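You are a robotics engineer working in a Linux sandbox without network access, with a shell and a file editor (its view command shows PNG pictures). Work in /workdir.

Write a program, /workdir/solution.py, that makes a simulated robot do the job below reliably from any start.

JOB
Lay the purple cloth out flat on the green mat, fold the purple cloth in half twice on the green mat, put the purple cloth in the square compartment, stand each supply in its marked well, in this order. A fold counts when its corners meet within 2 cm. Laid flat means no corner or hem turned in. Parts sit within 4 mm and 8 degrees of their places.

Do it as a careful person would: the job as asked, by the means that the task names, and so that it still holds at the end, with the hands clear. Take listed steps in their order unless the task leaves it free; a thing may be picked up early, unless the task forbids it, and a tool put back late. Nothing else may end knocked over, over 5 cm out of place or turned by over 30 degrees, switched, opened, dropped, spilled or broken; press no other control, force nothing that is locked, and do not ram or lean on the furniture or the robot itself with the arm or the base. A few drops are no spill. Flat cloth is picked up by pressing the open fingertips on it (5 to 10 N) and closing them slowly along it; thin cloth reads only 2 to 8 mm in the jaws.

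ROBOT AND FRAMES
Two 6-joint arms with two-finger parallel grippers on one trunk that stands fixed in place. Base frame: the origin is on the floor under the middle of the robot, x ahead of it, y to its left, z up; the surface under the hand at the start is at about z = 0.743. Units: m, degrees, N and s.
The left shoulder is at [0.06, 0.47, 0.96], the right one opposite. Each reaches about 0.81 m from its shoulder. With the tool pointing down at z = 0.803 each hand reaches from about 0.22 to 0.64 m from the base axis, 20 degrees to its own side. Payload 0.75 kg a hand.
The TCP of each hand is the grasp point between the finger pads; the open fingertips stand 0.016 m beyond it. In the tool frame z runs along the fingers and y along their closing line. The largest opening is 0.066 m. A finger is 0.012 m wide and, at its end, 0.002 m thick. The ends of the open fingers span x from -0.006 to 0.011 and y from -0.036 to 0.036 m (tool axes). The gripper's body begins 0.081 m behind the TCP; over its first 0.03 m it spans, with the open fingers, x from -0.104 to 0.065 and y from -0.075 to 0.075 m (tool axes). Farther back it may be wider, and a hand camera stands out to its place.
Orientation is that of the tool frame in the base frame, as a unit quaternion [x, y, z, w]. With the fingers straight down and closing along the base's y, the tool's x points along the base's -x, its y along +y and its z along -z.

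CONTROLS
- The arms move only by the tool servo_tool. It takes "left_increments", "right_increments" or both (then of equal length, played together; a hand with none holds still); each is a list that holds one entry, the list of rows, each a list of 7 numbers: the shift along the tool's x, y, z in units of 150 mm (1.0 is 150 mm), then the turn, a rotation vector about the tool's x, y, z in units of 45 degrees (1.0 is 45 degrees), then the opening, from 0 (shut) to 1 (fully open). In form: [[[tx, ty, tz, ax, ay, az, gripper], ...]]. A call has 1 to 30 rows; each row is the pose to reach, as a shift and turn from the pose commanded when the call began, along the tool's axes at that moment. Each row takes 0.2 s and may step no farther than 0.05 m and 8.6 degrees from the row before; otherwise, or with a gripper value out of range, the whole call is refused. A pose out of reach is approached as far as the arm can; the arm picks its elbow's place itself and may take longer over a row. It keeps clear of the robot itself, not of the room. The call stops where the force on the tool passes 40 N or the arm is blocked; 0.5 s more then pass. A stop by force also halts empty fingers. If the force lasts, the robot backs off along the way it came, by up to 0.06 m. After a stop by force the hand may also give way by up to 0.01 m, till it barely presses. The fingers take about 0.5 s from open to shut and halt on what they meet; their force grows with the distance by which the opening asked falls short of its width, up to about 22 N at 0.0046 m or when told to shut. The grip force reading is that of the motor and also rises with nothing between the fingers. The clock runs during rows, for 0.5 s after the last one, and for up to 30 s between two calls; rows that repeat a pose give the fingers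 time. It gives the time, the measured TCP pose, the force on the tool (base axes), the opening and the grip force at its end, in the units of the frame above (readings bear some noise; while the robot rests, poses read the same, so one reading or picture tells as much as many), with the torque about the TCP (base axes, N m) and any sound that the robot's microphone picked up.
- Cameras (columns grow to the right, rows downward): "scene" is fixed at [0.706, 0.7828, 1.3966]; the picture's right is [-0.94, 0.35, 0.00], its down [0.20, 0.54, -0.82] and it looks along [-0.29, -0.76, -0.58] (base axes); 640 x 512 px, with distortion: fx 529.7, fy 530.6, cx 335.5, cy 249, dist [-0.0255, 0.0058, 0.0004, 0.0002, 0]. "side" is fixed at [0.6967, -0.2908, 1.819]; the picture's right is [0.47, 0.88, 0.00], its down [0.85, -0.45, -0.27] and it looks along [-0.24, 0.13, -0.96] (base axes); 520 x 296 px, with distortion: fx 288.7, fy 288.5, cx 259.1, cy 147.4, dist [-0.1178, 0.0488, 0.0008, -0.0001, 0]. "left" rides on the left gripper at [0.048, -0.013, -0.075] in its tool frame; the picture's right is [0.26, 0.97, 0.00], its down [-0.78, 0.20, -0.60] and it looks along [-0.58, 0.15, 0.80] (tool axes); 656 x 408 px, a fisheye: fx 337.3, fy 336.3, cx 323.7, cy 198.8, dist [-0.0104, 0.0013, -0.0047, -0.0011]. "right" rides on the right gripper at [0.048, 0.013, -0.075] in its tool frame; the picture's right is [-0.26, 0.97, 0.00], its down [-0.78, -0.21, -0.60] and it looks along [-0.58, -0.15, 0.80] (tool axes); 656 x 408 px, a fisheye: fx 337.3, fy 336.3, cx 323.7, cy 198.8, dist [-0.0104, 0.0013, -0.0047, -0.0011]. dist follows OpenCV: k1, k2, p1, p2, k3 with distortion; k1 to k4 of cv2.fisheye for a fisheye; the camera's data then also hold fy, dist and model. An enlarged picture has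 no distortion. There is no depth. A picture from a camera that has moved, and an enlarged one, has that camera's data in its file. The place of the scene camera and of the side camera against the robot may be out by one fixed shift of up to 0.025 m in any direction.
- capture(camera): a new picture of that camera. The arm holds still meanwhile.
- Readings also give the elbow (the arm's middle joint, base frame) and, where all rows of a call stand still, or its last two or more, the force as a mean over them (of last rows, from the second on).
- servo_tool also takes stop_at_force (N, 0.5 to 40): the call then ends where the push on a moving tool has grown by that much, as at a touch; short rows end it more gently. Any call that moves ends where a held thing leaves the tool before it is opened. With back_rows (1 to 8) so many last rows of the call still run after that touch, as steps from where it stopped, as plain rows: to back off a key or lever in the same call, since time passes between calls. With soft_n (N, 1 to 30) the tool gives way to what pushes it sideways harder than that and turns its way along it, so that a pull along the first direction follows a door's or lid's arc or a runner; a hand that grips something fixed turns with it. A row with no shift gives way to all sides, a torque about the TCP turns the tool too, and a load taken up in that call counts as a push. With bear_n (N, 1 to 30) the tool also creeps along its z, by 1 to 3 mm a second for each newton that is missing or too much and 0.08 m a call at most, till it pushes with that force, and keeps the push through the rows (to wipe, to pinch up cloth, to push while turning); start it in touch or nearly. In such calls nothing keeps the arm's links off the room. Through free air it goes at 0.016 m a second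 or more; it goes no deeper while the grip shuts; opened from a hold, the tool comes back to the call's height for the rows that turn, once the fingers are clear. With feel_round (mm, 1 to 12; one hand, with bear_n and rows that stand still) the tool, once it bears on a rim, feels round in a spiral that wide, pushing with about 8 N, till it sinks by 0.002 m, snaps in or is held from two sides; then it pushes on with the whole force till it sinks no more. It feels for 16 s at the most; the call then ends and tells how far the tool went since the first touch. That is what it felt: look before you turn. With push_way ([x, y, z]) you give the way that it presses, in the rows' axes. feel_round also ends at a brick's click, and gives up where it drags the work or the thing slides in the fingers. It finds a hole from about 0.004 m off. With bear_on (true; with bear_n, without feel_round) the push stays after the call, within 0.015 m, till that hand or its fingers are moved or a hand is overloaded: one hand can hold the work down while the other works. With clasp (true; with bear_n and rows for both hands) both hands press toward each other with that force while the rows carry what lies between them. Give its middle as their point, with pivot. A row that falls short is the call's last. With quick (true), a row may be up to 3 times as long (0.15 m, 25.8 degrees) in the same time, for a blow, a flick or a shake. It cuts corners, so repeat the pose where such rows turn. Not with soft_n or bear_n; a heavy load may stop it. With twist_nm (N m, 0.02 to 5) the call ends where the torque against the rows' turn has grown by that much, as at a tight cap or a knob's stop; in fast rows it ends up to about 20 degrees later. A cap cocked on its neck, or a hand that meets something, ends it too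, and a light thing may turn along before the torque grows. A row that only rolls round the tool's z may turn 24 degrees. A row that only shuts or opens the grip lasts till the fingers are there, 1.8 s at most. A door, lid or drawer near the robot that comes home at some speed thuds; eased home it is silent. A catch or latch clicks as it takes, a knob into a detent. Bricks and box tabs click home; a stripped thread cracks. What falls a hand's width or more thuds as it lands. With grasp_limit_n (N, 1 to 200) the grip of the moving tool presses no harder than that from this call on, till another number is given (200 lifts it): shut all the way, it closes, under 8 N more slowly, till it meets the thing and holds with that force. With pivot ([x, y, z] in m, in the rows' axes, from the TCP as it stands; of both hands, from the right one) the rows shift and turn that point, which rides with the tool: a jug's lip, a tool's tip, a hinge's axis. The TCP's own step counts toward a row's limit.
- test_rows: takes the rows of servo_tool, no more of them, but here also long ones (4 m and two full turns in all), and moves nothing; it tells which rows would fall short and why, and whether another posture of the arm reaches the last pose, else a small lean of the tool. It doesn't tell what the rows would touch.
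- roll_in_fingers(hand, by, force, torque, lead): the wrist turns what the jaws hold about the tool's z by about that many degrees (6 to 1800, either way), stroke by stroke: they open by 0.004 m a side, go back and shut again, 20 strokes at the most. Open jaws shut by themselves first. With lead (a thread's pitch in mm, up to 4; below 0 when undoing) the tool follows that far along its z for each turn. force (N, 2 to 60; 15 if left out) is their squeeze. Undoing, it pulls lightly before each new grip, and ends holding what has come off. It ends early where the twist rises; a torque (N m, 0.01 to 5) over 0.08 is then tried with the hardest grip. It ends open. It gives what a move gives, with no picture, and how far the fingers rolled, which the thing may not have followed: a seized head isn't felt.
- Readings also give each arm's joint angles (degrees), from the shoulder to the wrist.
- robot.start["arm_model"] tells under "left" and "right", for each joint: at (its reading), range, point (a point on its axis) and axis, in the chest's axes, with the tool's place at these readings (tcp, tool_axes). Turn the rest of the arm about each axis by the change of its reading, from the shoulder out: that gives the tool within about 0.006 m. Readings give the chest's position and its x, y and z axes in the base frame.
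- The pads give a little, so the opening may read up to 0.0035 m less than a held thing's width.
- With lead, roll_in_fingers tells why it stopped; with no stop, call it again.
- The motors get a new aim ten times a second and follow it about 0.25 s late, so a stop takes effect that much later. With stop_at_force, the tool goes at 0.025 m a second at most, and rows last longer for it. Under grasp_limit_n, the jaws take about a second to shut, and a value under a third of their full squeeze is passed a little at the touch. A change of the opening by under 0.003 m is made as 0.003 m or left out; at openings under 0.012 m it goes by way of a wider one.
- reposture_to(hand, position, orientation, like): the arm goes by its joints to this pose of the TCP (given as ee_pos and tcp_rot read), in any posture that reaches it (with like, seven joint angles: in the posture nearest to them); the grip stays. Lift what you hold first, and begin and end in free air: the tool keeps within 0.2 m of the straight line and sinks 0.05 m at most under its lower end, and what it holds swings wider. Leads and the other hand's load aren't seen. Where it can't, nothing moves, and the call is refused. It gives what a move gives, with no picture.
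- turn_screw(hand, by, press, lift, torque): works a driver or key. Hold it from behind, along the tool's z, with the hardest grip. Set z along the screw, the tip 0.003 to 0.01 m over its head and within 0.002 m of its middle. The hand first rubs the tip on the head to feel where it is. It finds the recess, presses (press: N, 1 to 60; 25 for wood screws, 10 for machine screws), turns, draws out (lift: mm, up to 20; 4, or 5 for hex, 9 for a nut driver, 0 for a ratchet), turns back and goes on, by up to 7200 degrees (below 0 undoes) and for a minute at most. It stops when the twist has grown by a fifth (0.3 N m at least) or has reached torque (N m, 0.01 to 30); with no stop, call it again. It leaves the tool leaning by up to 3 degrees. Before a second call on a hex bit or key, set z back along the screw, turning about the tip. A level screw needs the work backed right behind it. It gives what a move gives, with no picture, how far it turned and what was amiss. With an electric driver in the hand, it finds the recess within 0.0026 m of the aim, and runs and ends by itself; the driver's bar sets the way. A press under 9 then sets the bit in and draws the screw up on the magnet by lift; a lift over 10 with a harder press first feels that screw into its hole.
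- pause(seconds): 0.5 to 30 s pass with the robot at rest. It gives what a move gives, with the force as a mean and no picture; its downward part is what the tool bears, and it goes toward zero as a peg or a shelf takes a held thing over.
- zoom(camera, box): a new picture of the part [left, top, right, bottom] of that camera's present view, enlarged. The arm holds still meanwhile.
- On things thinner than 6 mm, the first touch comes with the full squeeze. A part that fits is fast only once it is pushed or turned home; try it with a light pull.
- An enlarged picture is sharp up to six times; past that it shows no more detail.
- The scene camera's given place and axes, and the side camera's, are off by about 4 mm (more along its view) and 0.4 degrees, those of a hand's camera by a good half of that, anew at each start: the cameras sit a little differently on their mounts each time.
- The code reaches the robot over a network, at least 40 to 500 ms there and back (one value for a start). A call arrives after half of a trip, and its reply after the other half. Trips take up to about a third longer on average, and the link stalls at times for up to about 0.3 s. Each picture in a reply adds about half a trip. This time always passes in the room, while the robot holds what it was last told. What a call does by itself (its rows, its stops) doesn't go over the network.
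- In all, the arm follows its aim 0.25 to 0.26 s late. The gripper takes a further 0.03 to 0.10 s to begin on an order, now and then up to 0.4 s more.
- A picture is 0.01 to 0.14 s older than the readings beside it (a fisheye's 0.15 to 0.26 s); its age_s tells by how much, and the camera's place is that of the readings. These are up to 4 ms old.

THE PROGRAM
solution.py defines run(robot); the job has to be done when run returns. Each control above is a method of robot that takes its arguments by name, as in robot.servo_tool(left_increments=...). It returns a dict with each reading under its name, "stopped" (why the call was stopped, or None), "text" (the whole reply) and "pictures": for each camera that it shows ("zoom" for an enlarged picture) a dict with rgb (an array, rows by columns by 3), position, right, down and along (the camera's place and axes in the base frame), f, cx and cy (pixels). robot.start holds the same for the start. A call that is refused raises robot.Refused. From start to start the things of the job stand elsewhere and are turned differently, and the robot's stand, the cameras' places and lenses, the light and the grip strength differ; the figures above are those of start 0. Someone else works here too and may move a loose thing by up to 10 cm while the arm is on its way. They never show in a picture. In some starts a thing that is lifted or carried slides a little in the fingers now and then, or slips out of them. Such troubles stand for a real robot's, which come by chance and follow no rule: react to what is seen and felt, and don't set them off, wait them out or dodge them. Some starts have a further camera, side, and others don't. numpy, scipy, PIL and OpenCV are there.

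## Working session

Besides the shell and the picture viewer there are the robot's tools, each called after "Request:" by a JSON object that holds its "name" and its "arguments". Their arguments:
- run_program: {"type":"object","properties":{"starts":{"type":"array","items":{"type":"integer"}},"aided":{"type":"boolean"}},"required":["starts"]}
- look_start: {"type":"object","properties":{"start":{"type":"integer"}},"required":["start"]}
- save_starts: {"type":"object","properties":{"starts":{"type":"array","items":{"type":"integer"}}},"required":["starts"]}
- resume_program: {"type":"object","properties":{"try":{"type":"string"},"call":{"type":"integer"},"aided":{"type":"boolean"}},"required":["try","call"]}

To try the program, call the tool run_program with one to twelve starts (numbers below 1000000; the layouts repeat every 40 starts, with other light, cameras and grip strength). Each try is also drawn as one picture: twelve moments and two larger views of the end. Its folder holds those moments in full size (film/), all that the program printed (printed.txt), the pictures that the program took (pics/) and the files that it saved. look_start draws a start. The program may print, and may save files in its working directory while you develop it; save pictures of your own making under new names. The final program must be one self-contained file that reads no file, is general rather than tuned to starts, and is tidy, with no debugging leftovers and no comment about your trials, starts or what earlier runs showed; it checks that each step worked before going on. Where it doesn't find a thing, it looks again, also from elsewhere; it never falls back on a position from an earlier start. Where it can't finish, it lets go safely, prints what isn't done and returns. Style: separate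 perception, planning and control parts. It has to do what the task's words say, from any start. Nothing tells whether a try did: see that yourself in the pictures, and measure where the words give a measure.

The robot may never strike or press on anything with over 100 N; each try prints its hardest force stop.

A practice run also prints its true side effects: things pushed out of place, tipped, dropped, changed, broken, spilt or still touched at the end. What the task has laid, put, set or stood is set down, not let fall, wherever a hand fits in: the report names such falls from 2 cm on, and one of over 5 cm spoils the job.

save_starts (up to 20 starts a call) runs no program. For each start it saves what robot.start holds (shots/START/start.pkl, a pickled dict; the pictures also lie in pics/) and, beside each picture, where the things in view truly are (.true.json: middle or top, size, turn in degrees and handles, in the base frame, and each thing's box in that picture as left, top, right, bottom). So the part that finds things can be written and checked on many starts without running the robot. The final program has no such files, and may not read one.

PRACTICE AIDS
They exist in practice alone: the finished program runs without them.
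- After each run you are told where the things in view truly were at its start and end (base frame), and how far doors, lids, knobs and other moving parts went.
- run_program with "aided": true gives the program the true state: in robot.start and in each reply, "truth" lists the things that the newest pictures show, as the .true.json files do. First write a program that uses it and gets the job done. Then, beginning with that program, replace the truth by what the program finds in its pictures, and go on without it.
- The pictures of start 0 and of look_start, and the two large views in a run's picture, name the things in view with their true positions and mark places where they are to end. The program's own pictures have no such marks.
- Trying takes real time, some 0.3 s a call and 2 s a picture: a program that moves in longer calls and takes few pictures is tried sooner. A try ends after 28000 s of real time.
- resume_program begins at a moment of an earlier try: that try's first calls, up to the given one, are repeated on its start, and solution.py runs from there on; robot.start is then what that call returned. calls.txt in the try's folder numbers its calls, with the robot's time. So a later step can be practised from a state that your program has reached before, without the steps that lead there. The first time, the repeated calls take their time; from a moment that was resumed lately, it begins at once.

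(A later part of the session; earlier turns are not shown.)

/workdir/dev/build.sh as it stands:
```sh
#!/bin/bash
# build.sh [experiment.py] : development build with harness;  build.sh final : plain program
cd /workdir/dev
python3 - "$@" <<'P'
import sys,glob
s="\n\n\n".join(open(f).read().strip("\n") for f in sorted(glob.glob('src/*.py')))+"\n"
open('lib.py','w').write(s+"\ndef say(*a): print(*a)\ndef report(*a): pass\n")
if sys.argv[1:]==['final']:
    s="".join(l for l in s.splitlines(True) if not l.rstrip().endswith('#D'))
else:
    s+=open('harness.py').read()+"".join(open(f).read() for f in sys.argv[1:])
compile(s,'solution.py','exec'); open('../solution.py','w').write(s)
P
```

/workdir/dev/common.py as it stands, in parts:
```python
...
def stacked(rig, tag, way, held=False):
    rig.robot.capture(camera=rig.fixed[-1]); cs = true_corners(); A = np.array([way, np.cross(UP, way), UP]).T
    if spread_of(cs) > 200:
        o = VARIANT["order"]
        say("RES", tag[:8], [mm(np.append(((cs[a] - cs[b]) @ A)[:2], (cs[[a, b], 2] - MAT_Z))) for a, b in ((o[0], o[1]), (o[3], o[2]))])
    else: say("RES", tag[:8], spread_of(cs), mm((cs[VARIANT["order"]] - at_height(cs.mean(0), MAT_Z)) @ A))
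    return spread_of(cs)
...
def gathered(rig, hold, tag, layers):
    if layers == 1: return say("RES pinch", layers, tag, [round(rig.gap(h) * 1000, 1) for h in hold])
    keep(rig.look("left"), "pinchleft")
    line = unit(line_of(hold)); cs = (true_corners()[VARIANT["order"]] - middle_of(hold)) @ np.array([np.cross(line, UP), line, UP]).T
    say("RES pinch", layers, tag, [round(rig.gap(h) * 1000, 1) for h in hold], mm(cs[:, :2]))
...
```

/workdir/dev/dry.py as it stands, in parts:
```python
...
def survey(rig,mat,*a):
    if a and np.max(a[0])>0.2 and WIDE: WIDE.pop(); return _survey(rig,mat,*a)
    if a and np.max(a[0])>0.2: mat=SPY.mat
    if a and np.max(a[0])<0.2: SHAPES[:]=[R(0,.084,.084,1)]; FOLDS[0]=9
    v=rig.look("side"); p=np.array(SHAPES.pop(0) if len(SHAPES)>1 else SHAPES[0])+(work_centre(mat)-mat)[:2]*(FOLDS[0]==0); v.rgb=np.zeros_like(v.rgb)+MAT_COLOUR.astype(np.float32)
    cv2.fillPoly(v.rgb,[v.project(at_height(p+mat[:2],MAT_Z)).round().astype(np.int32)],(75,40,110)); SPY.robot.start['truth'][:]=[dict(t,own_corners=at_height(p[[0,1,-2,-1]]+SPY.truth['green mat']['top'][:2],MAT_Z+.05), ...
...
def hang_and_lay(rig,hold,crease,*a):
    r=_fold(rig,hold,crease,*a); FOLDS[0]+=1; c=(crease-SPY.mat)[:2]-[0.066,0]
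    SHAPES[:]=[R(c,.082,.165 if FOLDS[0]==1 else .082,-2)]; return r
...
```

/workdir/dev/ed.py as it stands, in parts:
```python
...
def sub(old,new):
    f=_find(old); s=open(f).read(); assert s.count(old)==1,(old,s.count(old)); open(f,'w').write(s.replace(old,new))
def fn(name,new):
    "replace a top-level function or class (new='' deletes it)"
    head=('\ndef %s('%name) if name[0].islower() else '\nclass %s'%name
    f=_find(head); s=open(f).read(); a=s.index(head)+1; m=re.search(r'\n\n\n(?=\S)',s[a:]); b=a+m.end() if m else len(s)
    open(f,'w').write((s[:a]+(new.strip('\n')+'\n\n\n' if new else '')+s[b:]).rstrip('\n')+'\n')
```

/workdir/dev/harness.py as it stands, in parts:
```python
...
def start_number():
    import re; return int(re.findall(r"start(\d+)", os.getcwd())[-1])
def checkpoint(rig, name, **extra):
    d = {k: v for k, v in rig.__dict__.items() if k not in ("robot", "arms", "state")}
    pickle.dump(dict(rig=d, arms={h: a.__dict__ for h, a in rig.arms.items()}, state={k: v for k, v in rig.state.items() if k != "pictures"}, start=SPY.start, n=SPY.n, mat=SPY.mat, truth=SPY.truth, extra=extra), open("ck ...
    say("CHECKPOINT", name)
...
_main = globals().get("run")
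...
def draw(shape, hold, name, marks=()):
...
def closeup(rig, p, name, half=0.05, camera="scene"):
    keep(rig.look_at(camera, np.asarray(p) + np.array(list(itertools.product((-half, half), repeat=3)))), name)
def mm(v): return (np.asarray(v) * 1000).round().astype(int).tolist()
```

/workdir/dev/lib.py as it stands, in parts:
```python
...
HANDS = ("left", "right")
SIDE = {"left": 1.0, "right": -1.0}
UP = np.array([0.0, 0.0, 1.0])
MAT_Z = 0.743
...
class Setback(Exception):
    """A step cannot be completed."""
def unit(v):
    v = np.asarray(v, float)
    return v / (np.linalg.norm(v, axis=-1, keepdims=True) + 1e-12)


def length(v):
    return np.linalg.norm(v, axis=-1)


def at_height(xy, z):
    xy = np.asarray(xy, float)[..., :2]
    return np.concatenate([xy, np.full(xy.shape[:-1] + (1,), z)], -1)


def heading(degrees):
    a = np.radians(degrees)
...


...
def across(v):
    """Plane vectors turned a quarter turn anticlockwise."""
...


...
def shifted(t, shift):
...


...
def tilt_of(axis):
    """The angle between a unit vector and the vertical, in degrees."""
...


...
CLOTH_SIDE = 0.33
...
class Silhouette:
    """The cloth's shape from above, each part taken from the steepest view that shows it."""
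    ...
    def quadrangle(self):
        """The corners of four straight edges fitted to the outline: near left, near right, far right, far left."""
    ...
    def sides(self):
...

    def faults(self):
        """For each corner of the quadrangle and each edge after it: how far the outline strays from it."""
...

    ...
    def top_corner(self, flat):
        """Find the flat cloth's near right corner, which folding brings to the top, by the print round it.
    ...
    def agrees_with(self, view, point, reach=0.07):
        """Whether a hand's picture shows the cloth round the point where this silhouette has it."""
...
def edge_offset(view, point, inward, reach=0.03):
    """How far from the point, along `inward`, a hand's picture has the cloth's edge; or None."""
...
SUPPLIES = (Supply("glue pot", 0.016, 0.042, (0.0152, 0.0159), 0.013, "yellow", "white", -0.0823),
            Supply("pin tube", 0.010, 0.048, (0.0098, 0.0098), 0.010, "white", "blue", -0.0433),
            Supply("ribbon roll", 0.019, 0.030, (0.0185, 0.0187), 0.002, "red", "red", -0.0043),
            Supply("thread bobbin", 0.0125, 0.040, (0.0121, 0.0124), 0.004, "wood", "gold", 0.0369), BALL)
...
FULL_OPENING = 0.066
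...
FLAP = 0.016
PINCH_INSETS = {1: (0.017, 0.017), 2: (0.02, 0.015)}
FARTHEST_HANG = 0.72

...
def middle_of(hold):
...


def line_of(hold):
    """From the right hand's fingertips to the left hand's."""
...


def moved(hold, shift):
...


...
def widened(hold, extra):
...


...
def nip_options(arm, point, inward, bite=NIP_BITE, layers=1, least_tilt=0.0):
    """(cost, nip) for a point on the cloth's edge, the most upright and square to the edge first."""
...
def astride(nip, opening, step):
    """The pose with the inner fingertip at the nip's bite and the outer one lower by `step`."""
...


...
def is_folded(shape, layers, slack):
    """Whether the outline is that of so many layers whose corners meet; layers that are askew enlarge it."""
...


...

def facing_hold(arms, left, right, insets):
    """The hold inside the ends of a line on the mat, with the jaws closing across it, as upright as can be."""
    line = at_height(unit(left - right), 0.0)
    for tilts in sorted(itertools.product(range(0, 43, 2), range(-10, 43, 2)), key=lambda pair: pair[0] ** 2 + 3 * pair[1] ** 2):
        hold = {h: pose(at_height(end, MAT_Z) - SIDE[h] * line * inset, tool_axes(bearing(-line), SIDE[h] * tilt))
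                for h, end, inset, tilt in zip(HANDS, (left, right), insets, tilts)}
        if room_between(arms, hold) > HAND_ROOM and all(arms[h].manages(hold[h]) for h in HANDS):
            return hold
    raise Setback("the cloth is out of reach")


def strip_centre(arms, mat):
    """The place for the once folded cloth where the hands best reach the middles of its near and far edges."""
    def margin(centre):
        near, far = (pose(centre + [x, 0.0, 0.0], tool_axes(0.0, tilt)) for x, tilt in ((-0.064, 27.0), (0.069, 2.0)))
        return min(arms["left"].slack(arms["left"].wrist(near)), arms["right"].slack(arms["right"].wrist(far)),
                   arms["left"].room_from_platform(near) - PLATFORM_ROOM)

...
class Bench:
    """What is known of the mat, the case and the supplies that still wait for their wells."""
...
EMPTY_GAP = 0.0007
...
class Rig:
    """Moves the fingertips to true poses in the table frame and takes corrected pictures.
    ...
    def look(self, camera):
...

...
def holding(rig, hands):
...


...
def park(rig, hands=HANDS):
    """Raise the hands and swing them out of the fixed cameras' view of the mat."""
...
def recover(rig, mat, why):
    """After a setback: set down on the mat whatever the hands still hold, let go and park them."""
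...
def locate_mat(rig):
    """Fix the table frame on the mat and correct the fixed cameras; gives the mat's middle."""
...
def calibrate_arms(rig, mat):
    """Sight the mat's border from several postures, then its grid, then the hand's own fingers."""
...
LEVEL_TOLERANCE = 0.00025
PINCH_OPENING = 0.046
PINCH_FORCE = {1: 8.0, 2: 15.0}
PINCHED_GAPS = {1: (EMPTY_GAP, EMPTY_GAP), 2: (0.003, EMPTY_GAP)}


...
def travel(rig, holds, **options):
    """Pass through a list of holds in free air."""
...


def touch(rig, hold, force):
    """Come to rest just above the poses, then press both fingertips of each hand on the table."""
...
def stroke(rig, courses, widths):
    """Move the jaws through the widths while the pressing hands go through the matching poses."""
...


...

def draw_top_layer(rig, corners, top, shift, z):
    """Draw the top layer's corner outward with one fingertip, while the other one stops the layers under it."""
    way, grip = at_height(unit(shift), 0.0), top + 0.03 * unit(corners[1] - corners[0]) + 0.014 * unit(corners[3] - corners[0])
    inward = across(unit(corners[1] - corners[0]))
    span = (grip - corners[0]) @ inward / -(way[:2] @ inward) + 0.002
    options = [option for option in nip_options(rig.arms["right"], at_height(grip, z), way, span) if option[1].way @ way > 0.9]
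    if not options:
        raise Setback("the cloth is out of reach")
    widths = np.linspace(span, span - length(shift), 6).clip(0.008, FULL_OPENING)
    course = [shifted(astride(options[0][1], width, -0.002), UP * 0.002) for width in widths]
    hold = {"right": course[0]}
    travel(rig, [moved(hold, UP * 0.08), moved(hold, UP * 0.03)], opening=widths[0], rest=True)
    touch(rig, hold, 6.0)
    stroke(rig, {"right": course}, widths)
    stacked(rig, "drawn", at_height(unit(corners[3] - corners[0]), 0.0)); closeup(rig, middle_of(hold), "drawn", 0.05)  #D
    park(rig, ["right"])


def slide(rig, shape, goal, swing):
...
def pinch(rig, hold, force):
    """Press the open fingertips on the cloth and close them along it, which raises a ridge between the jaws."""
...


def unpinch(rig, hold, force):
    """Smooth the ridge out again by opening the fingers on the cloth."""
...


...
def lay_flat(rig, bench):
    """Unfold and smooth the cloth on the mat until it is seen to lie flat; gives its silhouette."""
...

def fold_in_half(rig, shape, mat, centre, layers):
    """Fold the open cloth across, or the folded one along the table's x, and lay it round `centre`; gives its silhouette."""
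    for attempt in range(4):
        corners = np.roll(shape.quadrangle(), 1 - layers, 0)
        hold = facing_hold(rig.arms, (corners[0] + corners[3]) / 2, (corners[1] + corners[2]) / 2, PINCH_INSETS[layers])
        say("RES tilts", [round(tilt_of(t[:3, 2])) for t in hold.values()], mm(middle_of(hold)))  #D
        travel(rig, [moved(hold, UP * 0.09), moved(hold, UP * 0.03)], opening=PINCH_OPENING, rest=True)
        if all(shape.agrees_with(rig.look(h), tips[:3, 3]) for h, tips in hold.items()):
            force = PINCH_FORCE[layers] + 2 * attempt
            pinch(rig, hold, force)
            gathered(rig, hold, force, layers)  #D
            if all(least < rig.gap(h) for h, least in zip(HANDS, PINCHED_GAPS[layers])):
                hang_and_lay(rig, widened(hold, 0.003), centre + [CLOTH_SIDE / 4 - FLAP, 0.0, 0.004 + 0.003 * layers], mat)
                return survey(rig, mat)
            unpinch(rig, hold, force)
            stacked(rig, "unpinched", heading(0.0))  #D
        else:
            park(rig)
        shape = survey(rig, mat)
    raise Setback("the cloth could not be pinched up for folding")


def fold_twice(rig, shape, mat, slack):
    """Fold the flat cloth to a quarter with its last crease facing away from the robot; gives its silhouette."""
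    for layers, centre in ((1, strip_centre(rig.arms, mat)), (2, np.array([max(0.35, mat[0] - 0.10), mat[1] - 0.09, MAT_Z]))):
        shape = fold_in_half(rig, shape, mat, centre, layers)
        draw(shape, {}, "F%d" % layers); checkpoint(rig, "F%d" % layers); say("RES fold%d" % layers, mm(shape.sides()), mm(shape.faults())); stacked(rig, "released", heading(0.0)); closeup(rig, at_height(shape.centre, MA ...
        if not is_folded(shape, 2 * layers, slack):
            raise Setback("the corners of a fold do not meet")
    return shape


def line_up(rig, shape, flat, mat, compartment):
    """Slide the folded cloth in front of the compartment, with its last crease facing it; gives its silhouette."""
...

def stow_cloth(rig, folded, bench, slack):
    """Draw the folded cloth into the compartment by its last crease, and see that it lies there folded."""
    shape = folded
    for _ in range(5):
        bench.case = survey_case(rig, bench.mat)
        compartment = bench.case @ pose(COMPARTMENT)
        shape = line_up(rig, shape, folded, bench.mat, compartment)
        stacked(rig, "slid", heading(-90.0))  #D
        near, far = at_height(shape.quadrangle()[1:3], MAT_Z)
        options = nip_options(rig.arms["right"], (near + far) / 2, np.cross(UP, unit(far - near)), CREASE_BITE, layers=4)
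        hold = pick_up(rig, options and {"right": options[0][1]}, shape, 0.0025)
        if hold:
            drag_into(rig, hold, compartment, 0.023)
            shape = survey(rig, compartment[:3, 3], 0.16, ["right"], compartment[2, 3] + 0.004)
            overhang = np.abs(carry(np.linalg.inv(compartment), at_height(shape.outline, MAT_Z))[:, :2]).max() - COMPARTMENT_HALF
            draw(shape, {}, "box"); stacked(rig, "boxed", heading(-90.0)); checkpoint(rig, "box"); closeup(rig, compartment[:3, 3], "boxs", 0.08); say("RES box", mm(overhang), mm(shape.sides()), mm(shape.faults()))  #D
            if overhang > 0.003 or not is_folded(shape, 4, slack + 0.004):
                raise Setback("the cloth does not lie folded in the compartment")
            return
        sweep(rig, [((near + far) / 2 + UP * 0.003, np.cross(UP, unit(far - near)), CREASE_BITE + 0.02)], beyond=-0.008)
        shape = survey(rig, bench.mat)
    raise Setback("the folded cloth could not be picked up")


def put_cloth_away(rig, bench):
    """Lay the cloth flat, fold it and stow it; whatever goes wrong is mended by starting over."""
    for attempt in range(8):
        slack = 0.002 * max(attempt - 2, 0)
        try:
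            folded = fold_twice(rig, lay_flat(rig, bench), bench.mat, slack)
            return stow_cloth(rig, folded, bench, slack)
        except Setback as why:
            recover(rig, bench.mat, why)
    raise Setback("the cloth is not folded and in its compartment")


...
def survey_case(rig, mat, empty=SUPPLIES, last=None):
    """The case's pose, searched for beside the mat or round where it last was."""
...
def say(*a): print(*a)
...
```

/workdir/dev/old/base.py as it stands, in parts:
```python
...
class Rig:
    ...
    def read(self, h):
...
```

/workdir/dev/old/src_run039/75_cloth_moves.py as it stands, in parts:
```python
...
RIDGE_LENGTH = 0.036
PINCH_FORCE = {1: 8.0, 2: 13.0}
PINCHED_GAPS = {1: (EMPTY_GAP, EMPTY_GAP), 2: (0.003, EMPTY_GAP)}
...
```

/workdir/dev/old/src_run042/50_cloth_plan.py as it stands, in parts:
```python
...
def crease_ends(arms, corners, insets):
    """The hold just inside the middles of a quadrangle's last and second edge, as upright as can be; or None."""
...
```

```bash
cd /workdir/dev; sed -n '/^class Bench/,/^def /p' src/55_supply_plan.py src/80_supply_moves.py; sed -n '/^def stow_supplies/,$p' src/80_supply_moves.py; cat src/70_calibrate.py | grep -n "^def " ; head -30 src/10_geometry.py; cat dry.py; cat ed.py
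```

```text
class Bench:
    """What is known of the mat, the case and the supplies that still wait for their wells."""

    def __init__(self, mat, case):
        self.mat, self.case = mat, case
        self.waiting = list(SUPPLIES)
        self.stances = {}
        self.disproved = collections.defaultdict(list)

    def ground(self, places):
        """The height of what lies under each place."""
        local = carry(np.linalg.inv(self.case), at_height(places, RIM_Z))[..., :2]
        areas = ((local - COMPARTMENT[:2], COMPARTMENT_HALF), (local - [0.11, 0.0], [0.155, 0.111]),
                 (places[..., :2] - self.mat[:2], MAT_HALF))
        return np.select([(np.abs(offsets) < half).all(-1) for offsets, half in areas],
                         [RIM_Z + COMPARTMENT[2] + 0.006, RIM_Z, MAT_Z], TABLE_Z)

    def places_for(self, supply, centre, half):
        """The places on a part of the table where the supply may still be."""
        places = Grid(centre, half, 0.0045).xy.reshape(-1, 2)
        for taken in self.disproved[supply] + list(self.stances.values()):
            places = places[length(places - taken.centre[:2]) > 0.025]
        for other in set(SUPPLIES).difference(self.waiting):
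            places = places[length(places - well_of(self.case, other)[:2]) > 0.025]
        low, high = self.mat[:2] + WORK_AREA
        return places[((places > low) & (places < high)).all(1) & (places[:, 0] > PLATFORM_FRONT + 0.02)]


def handover_place(mat):
def stow_supplies(rig, bench):
    """Stand the waiting supplies in their wells, the nearest first."""
    for _ in range(16):
        try:
            if not bench.stances:
                survey_supplies(rig, bench)
            supply = min(bench.stances, key=lambda s: length(bench.stances[s].centre - handover_place(bench.mat)))
            stow_supply(rig, supply, bench)
            bench.waiting.remove(supply)
        except Setback as why:
            recover(rig, bench.mat, why)
            bench.stances.clear()
        if not bench.waiting:
            return
10:def locate_mat(rig):
28:def refine_arm(arm, view, reading, mat, use_grid=True):
38:def calibrate_arms(rig, mat):
import collections
import contextlib
import itertools
import math
import re

import cv2
import numpy as np
from scipy import ndimage
from scipy.spatial.transform import Rotation

# ======================================================================================
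# Geometry
# ======================================================================================

HANDS = ("left", "right")
SIDE = {"left": 1.0, "right": -1.0}
UP = np.array([0.0, 0.0, 1.0])

MAT_Z = 0.743
TABLE_Z = MAT_Z - 0.003
MAT_HALF = np.array([0.20, 0.22])
MAT_MARGIN = 0.015
MAT_CELL = 0.02


class Setback(Exception):
    """A step cannot be completed."""


import sys,os,pickle,json,numpy as np
from scipy.spatial.transform import Rotation as Rot
n=int(sys.argv[1]); src=open('/workdir/solution.py').read()
class Dry:
    class Refused(Exception): pass
    def __init__(s):
        s.start=pickle.load(open(f'/workdir/shots/{n%20}/start.pkl','rb')); s.start['truth']=json.load(open(f'/workdir/shots/{n%20}/pics/000_scene.true.json'))['things']; s.s=dict(s.start,text='')
    def servo_tool(s,**kw):
        s.s=dict(s.s)
        for h in('left','right'):
            if h+'_increments' in kw:
                r=np.array(kw[h+'_increments'][0]); assert len(r)<=30 and np.isfinite(r).all(); q=3 if kw.get('quick') else 1
                p=np.vstack([np.zeros(7),r]); assert np.linalg.norm(np.diff(p[:,:3],axis=0),axis=1).max()*.15<=.05*q
                R=Rot.from_rotvec(p[:,3:6]*45,degrees=True); assert np.degrees((R[:-1].inv()*R[1:]).magnitude()).max()<=8.6*q
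                R0=Rot.from_quat(s.s[h+'_tcp_rot']); P=s.s[h+'_ee_pos']+R0.apply(p[:,:3]*.15); Z=(R0*R).apply([0,0,1])
                d=np.linalg.norm(P-.2*Z-[.06,.47 if h=='left' else -.47,.96],axis=1).max()
                if d>0.6: print('OVERREACH',h,round(d,3),'t',s.s['time'],P[-1].round(2))
                s.s[h+'_ee_pos']=list(P[-1]); s.s[h+'_tcp_rot']=list((R0*R[-1]).as_quat()); s.s[h+'_opening']=max(r[-1,6]*.066,.0035); k=len(r)
        s.s['time']+=k*.2+.6; return s.s
    def reposture_to(s,hand,position,orientation,like): s.s=dict(s.s); s.s[hand+'_ee_pos']=position; s.s[hand+'_tcp_rot']=orientation; return s.s
    def pause(s,seconds): s.s=dict(s.s,time=s.s['time']+seconds); return s.s
    def capture(s,camera): return dict(text='',pictures={camera:dict(s.start['pictures'][camera])})
    def zoom(s,camera,box): return dict(text='',pictures={'zoom':dict(s.start['pictures'][camera])})
FAKE='''
SHAPES=[[(-.1,-.1),(.05,-.05),(.1,.1),(-.03,.06)],[(-.12,.13),(-.1,0),(.14,-.17),(.02,.1)],[(.1,.18),(-.14,.02),(.1,-.2)],[(-.15,-.15),(.15,-.15),(.15,.1),(.1,.15),(-.15,.15)],[(-.163,-.163),(.163,-.163),(.163,.163),(-.163,.163)]]
def R(c,a,b,deg): return np.array([(-a,-b),(a,-b),(a,b),(-a,b)])@turn(UP*math.radians(deg))[:2,:2].T+c
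_survey=survey; WIDE=[0]*2; TURN=[0]; Silhouette.turn_since=lambda *a:TURN[0]
def survey(rig,mat,*a):
    if a and np.max(a[0])>0.2 and WIDE: WIDE.pop(); return _survey(rig,mat,*a)
    if a and np.max(a[0])>0.2: mat=SPY.mat
    if a and np.max(a[0])<0.2: SHAPES[:]=[R(0,.084,.084,1)]; FOLDS[0]=9
    v=rig.look("side"); p=np.array(SHAPES.pop(0) if len(SHAPES)>1 else SHAPES[0])+(work_centre(mat)-mat)[:2]*(FOLDS[0]==0); v.rgb=np.zeros_like(v.rgb)+MAT_COLOUR.astype(np.float32)
    cv2.fillPoly(v.rgb,[v.project(at_height(p+mat[:2],MAT_Z)).round().astype(np.int32)],(75,40,110)); SPY.robot.start['truth'][:]=[dict(t,own_corners=at_height(p[[0,1,-2,-1]]+SPY.truth['green mat']['top'][:2],MAT_Z+.05),lies_open=1) if t['name']=='purple cloth' else t for t in SPY.robot.start['truth']]; rig.pause(); return Silhouette([v],mat,0.32,MAT_Z)
FOLDS=[0]; _fold=hang_and_lay; _flat=is_flat
def is_flat(shape,slack=0): return _flat(shape,0.006) and slack>0
Silhouette.agrees_with=lambda *a:True
_slide=slide
def slide(rig,shape,goal,swing): _slide(rig,shape,goal,swing); TURN[0]+=swing; SHAPES[:]=[R(goal[:2]-SPY.mat[:2],.165 if FOLDS[0]==1 else .082,.082,1)]
def check_grip(*a): pass
def find_supply(sights,s,*a): find_supply.scores=0; return Stance(true_centre(s) if TN[s] in SPY.truth else np.array([.4,.3,.76]),UP)
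def sight_supply(rig,hand,supply,near,mat): return near
_fw=fit_wells; _se=is_seated; _fs=fit_supply
def fit_wells(v,c,*a): _fw(v,c,*a); return c,1.0
def is_seated(*a): _se(*a); return np.random.rand()>0.6
def fit_supply(v,s,st,*a,**k): _fs(v,s,st,*a,**k); return st,0.9
def hang_and_lay(rig,hold,crease,*a):
    r=_fold(rig,hold,crease,*a); FOLDS[0]+=1; c=(crease-SPY.mat)[:2]-[0.066,0]
    SHAPES[:]=[R(c,.082,.165 if FOLDS[0]==1 else .082,-2)]; return r
for _n in "gathered is_folded is_stowed".split():
    if _n in globals(): globals()[_n]=(lambda f: lambda *a,**k: [f(*a,**k),True][1])(globals()[_n])
'''
os.system(f'rm -rf /tmp/dry_start{n}'); os.makedirs(f'/tmp/dry_start{n}'); os.chdir(f'/tmp/dry_start{n}')
g={'__name__':'sol'}; exec(compile(src,'/workdir/solution.py','exec'),g); g['calibrate_arms']=lambda *a:None; exec(FAKE,g); g['run'](Dry()); os.system('tail -n %s log.txt | cut -c1-200'%(sys.argv[2] if len(sys.argv)>2 else 6))
import re,glob
def _find(text):
    hits=[f for f in sorted(glob.glob('/workdir/dev/src/*.py')) if text in open(f).read()]
    assert len(hits)==1,(text,hits); return hits[0]
def sub(old,new):
    f=_find(old); s=open(f).read(); assert s.count(old)==1,(old,s.count(old)); open(f,'w').write(s.replace(old,new))
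def fn(name,new):
    "replace a top-level function or class (new='' deletes it)"
    head=('\ndef %s('%name) if name[0].islower() else '\nclass %s'%name
    f=_find(head); s=open(f).read(); a=s.index(head)+1; m=re.search(r'\n\n\n(?=\S)',s[a:]); b=a+m.end() if m else len(s)
    open(f,'w').write((s[:a]+(new.strip('\n')+'\n\n\n' if new else '')+s[b:]).rstrip('\n')+'\n')
```

```bash
cd /workdir/dev; cp -r src old/src_run044; python3 - <<'E'
from ed import *
fn('tuck_in','')
sub('''PINCH_INSETS = {1: (0.017, 0.017), 2: (0.02, 0.015)}
''','''PINCH_INSETS = {1: (0.017, 0.017), 2: (0.0145, 0.015)}
LEDGE = 0.011
''')
sub('PINCH_FORCE = {1: 8.0, 2: 15.0}','PINCH_FORCE = {1: 8.0, 2: 13.0}')
sub('PINCHED_GAPS = {1: (EMPTY_GAP, EMPTY_GAP), 2: (0.003, EMPTY_GAP)}\n','')
fn('fold_in_half','''
def aimed_hold(rig, shape, ends, insets):
    """Hover over the ends of a crease to be and check them from close by; gives the hold, or None if they are gone."""
    hold = facing_hold(rig.arms, *ends, insets)
    say("RES tilts", [round(tilt_of(t[:3, 2])) for t in hold.values()], mm(middle_of(hold)))  #D
    travel(rig, [moved(hold, UP * 0.09), moved(hold, UP * 0.03)], opening=PINCH_OPENING, rest=True)
    for h, end in zip(HANDS, ends):
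        view, inward = rig.look(h), -SIDE[h] * unit(line_of(hold))
        if not shape.agrees_with(view, hold[h][:3, 3]):
            return None
        offset = edge_offset(view, at_height(end, MAT_Z + 0.001), inward)
        say("RES  edge", h, offset and mm(offset))  #D
        hold[h] = shifted(hold[h], inward * np.clip(offset or 0.0, -0.004, 0.006))
    return hold


def fold_in_half(rig, shape, mat, centre, layers):
    """Fold the open cloth across, or the folded one along the table's x, and lay it round `centre`; gives its silhouette."""
    for attempt in range(3):
        hold = aimed_hold(rig, shape, crease_ends(shape, layers), np.add(PINCH_INSETS[layers], 0.002 * attempt))
        if hold:
            force = PINCH_FORCE[layers] + 2 * attempt
            pinch(rig, hold, force)
            gathered(rig, hold, force, layers)  #D
            if holding(rig, hold):
                hang_and_lay(rig, widened(hold, 0.003), centre + [CLOTH_SIDE / 4 - FLAP, 0.0, 0.004 + 0.003 * layers], mat)
                return survey(rig, mat)
            unpinch(rig, hold, force)
            stacked(rig, "unpinched", heading(0.0))  #D
        else:
            park(rig)
        shape = survey(rig, mat)
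    raise Setback("the cloth could not be pinched up for folding")
''')
sub('''def facing_hold(''','''def crease_ends(shape, layers):
    """The ends of the next crease, for the left and the right hand.

    The first fold leaves a ledge of the lower layer bare. That layer is then held by it, and carries the upper one.
    """
    corners = np.roll(shape.quadrangle(), 1 - layers, 0)
    return (corners[:2] + corners[:1:-1]) / 2 + (layers == 1) * unit(corners[0] - corners[3]) * LEDGE / 2


def facing_hold(''')
fn('draw_top_layer','''
def draw_top_layer(rig, corners, top, shift, z):
    """Draw the top layer's corner outward with one fingertip, while the other one stops the layers under it."""
    way, grip = at_height(unit(shift), 0.0), top + 0.025 * unit(corners[1] - corners[0]) + 0.014 * unit(corners[3] - corners[0])
    inward = across(unit(corners[1] - corners[0]))
    span = (grip - corners[0]) @ inward / -(way[:2] @ inward) + 0.003
    options = [option for option in nip_options(rig.arms["right"], at_height(grip, z), way, span) if option[1].way @ way > 0.9]
    if not options:
        raise Setback("the cloth is out of reach")
    widths = np.linspace(span, span - length(shift), 6).clip(0.008, FULL_OPENING)
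    course = [shifted(astride(options[0][1], width, -STACK_HEIGHT), UP * STACK_HEIGHT / 2) for width in widths]
    hold = {"right": course[0]}
    travel(rig, [moved(hold, UP * 0.08), moved(hold, UP * 0.03)], opening=widths[0], rest=True)
    touch(rig, hold, 6.0)
    stroke(rig, {"right": course}, widths)
    stacked(rig, "drawn", at_height(unit(corners[3] - corners[0]), 0.0)); closeup(rig, middle_of(hold), "drawn", 0.05)  #D
    park(rig, ["right"])
''')
sub('PINCH_OPENING = 0.046\n','PINCH_OPENING = 0.046\nSTACK_HEIGHT = 0.0045\n')
fn('fold_twice','''
def even_up(rig, look, flat, z):
    """Draw out the top layer of the twice folded cloth while it lies short; gives the last silhouette from `look`."""
    shape = look()
    for _ in range(2):
        corners, top, match = shape.top_corner(flat)
        ways = unit(corners[[3, 1]] - corners[0])
        lag = ways @ (top - corners[0])
        say("RES seen", mm(lag), round(match, 2), mm(length(np.roll(corners, -1, 0) - corners)), mm(shape.faults())); stacked(rig, "evened", at_height(ways[0], 0.0)); closeup(rig, at_height(shape.centre, z), "even", 0.08); checkpoint(rig, "even")  #D
        if match < 0.65 or lag[0] < 0.01:
            break
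        draw_top_layer(rig, corners, top, -(lag - [0.0, LEDGE / 2]).clip(-0.5 * lag[0], [1.0, 0.5 * lag[0]]) @ ways, z)
        shape = look()
    return shape


def fold_twice(rig, flat, mat, slack):
    """Fold the flat cloth to a quarter with its last crease facing away from the robot; gives its silhouette."""
    shape = fold_in_half(rig, flat, mat, strip_centre(rig.arms, mat), 1)
    draw(shape, {}, "F1"); checkpoint(rig, "F1"); say("RES fold1", mm(shape.sides()), mm(shape.faults())); stacked(rig, "released", heading(0.0))  #D
    if is_folded(shape, 2, slack):
        fold_in_half(rig, shape, mat, np.array([max(0.37, mat[0] - 0.10), mat[1] - 0.09, MAT_Z]), 2)
        shape = even_up(rig, lambda: survey(rig, mat), flat, MAT_Z)
        draw(shape, {}, "F2"); say("RES fold2", mm(shape.sides()), mm(shape.faults())); stacked(rig, "folded", heading(0.0))  #D
        if is_folded(shape, 4, slack):
            return shape
    raise Setback("the corners of a fold do not meet")
''')
sub('''0.004 + 0.003 * layers], mat)
                return survey(rig, mat)''','''0.004 + 0.003 * layers], mat)
                return''')
sub('and lay it round `centre`; gives its silhouette."""','and lay it round `centre`."""')
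sub('''    shape = fold_in_half(rig, flat, mat, strip_centre(rig.arms, mat), 1)
''','''    fold_in_half(rig, flat, mat, strip_centre(rig.arms, mat), 1)
    shape = survey(rig, mat)
''')
sub('''def stow_cloth(rig, folded, bench, slack):''','''def stow_cloth(rig, shape, flat, bench, slack):''')
sub('''    shape = folded
    for _ in range(5):''','''    for _ in range(5):''')
sub('line_up(rig, shape, folded, bench.mat','line_up(rig, shape, flat, bench.mat')
sub('''            shape = survey(rig, compartment[:3, 3], 0.16, ["right"], compartment[2, 3] + 0.004)
''','''            floor = compartment[:3, 3]
            shape = even_up(rig, lambda: survey(rig, floor, 0.16, ["right"], floor[2] + 0.004), flat, floor[2])
''')
sub('''            folded = fold_twice(rig, lay_flat(rig, bench), bench.mat, slack)
            return stow_cloth(rig, folded, bench, slack)''','''            flat = lay_flat(rig, bench)
            return stow_cloth(rig, fold_twice(rig, flat, bench.mat, slack), flat, bench, slack)''')
E
cat > src/90_main.py <<'E'
# ======================================================================================
# The job
# ======================================================================================


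def run(robot):
    rig, bench, cloth_stowed = Rig(robot), None, False
    try:
        park(rig)
        mat = locate_mat(rig)
        SPY.mat = mat  #D
        calibrate_arms(rig, mat)
        park(rig)
        checkpoint(rig, "cal"); say("RES cams", rig.fixed)  #D
        bench = Bench(mat, survey_case(rig, mat))
        put_cloth_away(rig, bench)
        cloth_stowed = True
        stow_supplies(rig, bench)
    except (Setback, robot.Refused) as why:
        with contextlib.suppress(Setback, robot.Refused):
            recover(rig, bench and bench.mat, why)
    undone = ["purple cloth"] * (not cloth_stowed) + [supply.name for supply in (bench.waiting if bench else SUPPLIES)]
    print("Not put away: " + ", ".join(undone) + "." if undone else "The cloth and all supplies are in their places.")
E
cat > e31.py <<'E'
DEADLINE = 1650
def stow_supplies(rig, bench): pass
def experiment(robot):
    global LEDGE, STACK_HEIGHT
    n = start_number(); LEDGE = (0.009, 0.012, 0.015)[n % 3]; PINCH_INSETS[2] = ((0.0135, 0.015, 0.0165)[n % 3], 0.015); STACK_HEIGHT = (0.0035, 0.005)[n % 2]
    say("RES variant", mm([LEDGE, STACK_HEIGHT * 10]))
    _main(robot)
E
python3 - <<'E'
s=open('dry.py').read()
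s=s.replace("Silhouette.turn_since=lambda *a:TURN[0]","""_tc=Silhouette.top_corner
def _top(self,flat):
    _tc(self,flat); q=np.roll(self.quadrangle(),int(round(-TURN[0]/90)),0); return q,q[0]+0.014*unit(q[3]-q[0]),0.9
Silhouette.top_corner=_top""")
open('dry.py','w').write(s)
E
./build.sh common.py e31.py; for n in 0 5 ; do python3 dry.py $n 12; done
```

```text
[#286 353s r11]   step [(0.0, 0.2)]
[#287 354s r11]   step [(0.0, 0.1)]
[#288 355s r11]   step [(0.0, 0.1)]
[#289 356s r11]   step [(0.0, 0.1)]
[#290 356s r11]   step [(0.0, 0.1)]
[#291 357s r11]   step [(0.0, 0.1)]
[#292 358s r11]   force {'r': [-17.4, -2.3, -39.8]} [array([0.3, 0.2, 0. ])] level [-6.1]
[#294 360s r11] RES drawn [[2, -168, 50, 50], [2, -168, 50, 50]]
[#299 363s r11] RES boxed [[3, -168, 50, 50], [3, -168, 50, 50]]
[#299 363s r11] CHECKPOINT box
[#300 363s r11] RES box -17 [170, 168, 171, 170] [[2, 1, 1, 1], [2, 2, 2, 2]]
[#300 363s r11] END
Not put away: glue pot, pin tube, ribbon roll, thread bobbin, foam ball.
[#283 346s r10]   step [(0.3, 0.2)]
[#284 346s r10]   step [(0.3, 0.1)]
[#285 347s r10]   step [(0.3, 0.1)]
[#286 348s r10]   step [(0.3, 0.1)]
[#287 349s r10]   step [(0.3, 0.1)]
[#288 350s r10]   step [(0.3, 0.1)]
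[#289 350s r10]   force {'r': [-14.6, -4.1, -21.7]} [array([0.6, 0.6, 0.3])] level [-8.2]
[#291 352s r10] RES drawn [[-2, -168, 50, 50], [-2, -168, 50, 50]]
[#296 355s r10] RES boxed [[3, -168, 50, 50], [3, -168, 50, 50]]
[#296 355s r10] CHECKPOINT box
[#297 355s r10] RES box -13 [171, 172, 170, 167] [[2, 1, 1, 1], [3, 3, 2, 3]]
[#297 355s r10] END
Not put away: glue pot, pin tube, ribbon roll, thread bobbin, foam ball.
```

```bash
cd /workdir/dev; python3 - <<'E'
from ed import *
sub('((-0.064, 27.0), (0.069, 2.0))','((-0.074, 24.0), (0.069, 2.0))')
E
./build.sh common.py e31.py; for n in 0 4 5 1; do python3 dry.py $n 400 | grep -E "tilts|SETB|OVER|Trace|Error"| cut -c1-120; done
```

```text
[#138 178s r6] RES tilts [0, 0] [504, 5, 743]
[#160 208s r7] RES tilts [26, 6] [430, -55, 743]
[#137 175s r6] RES tilts [0, 0] [453, -14, 743]
[#159 206s r7] RES tilts [20, 6] [395, -64, 743]
[#135 173s r6] RES tilts [0, 0] [396, -28, 743]
[#157 202s r7] RES tilts [20, 4] [398, -70, 743]
[#138 177s r6] RES tilts [0, 0] [454, -42, 743]
[#160 207s r7] RES tilts [22, 2] [399, -62, 743]
```

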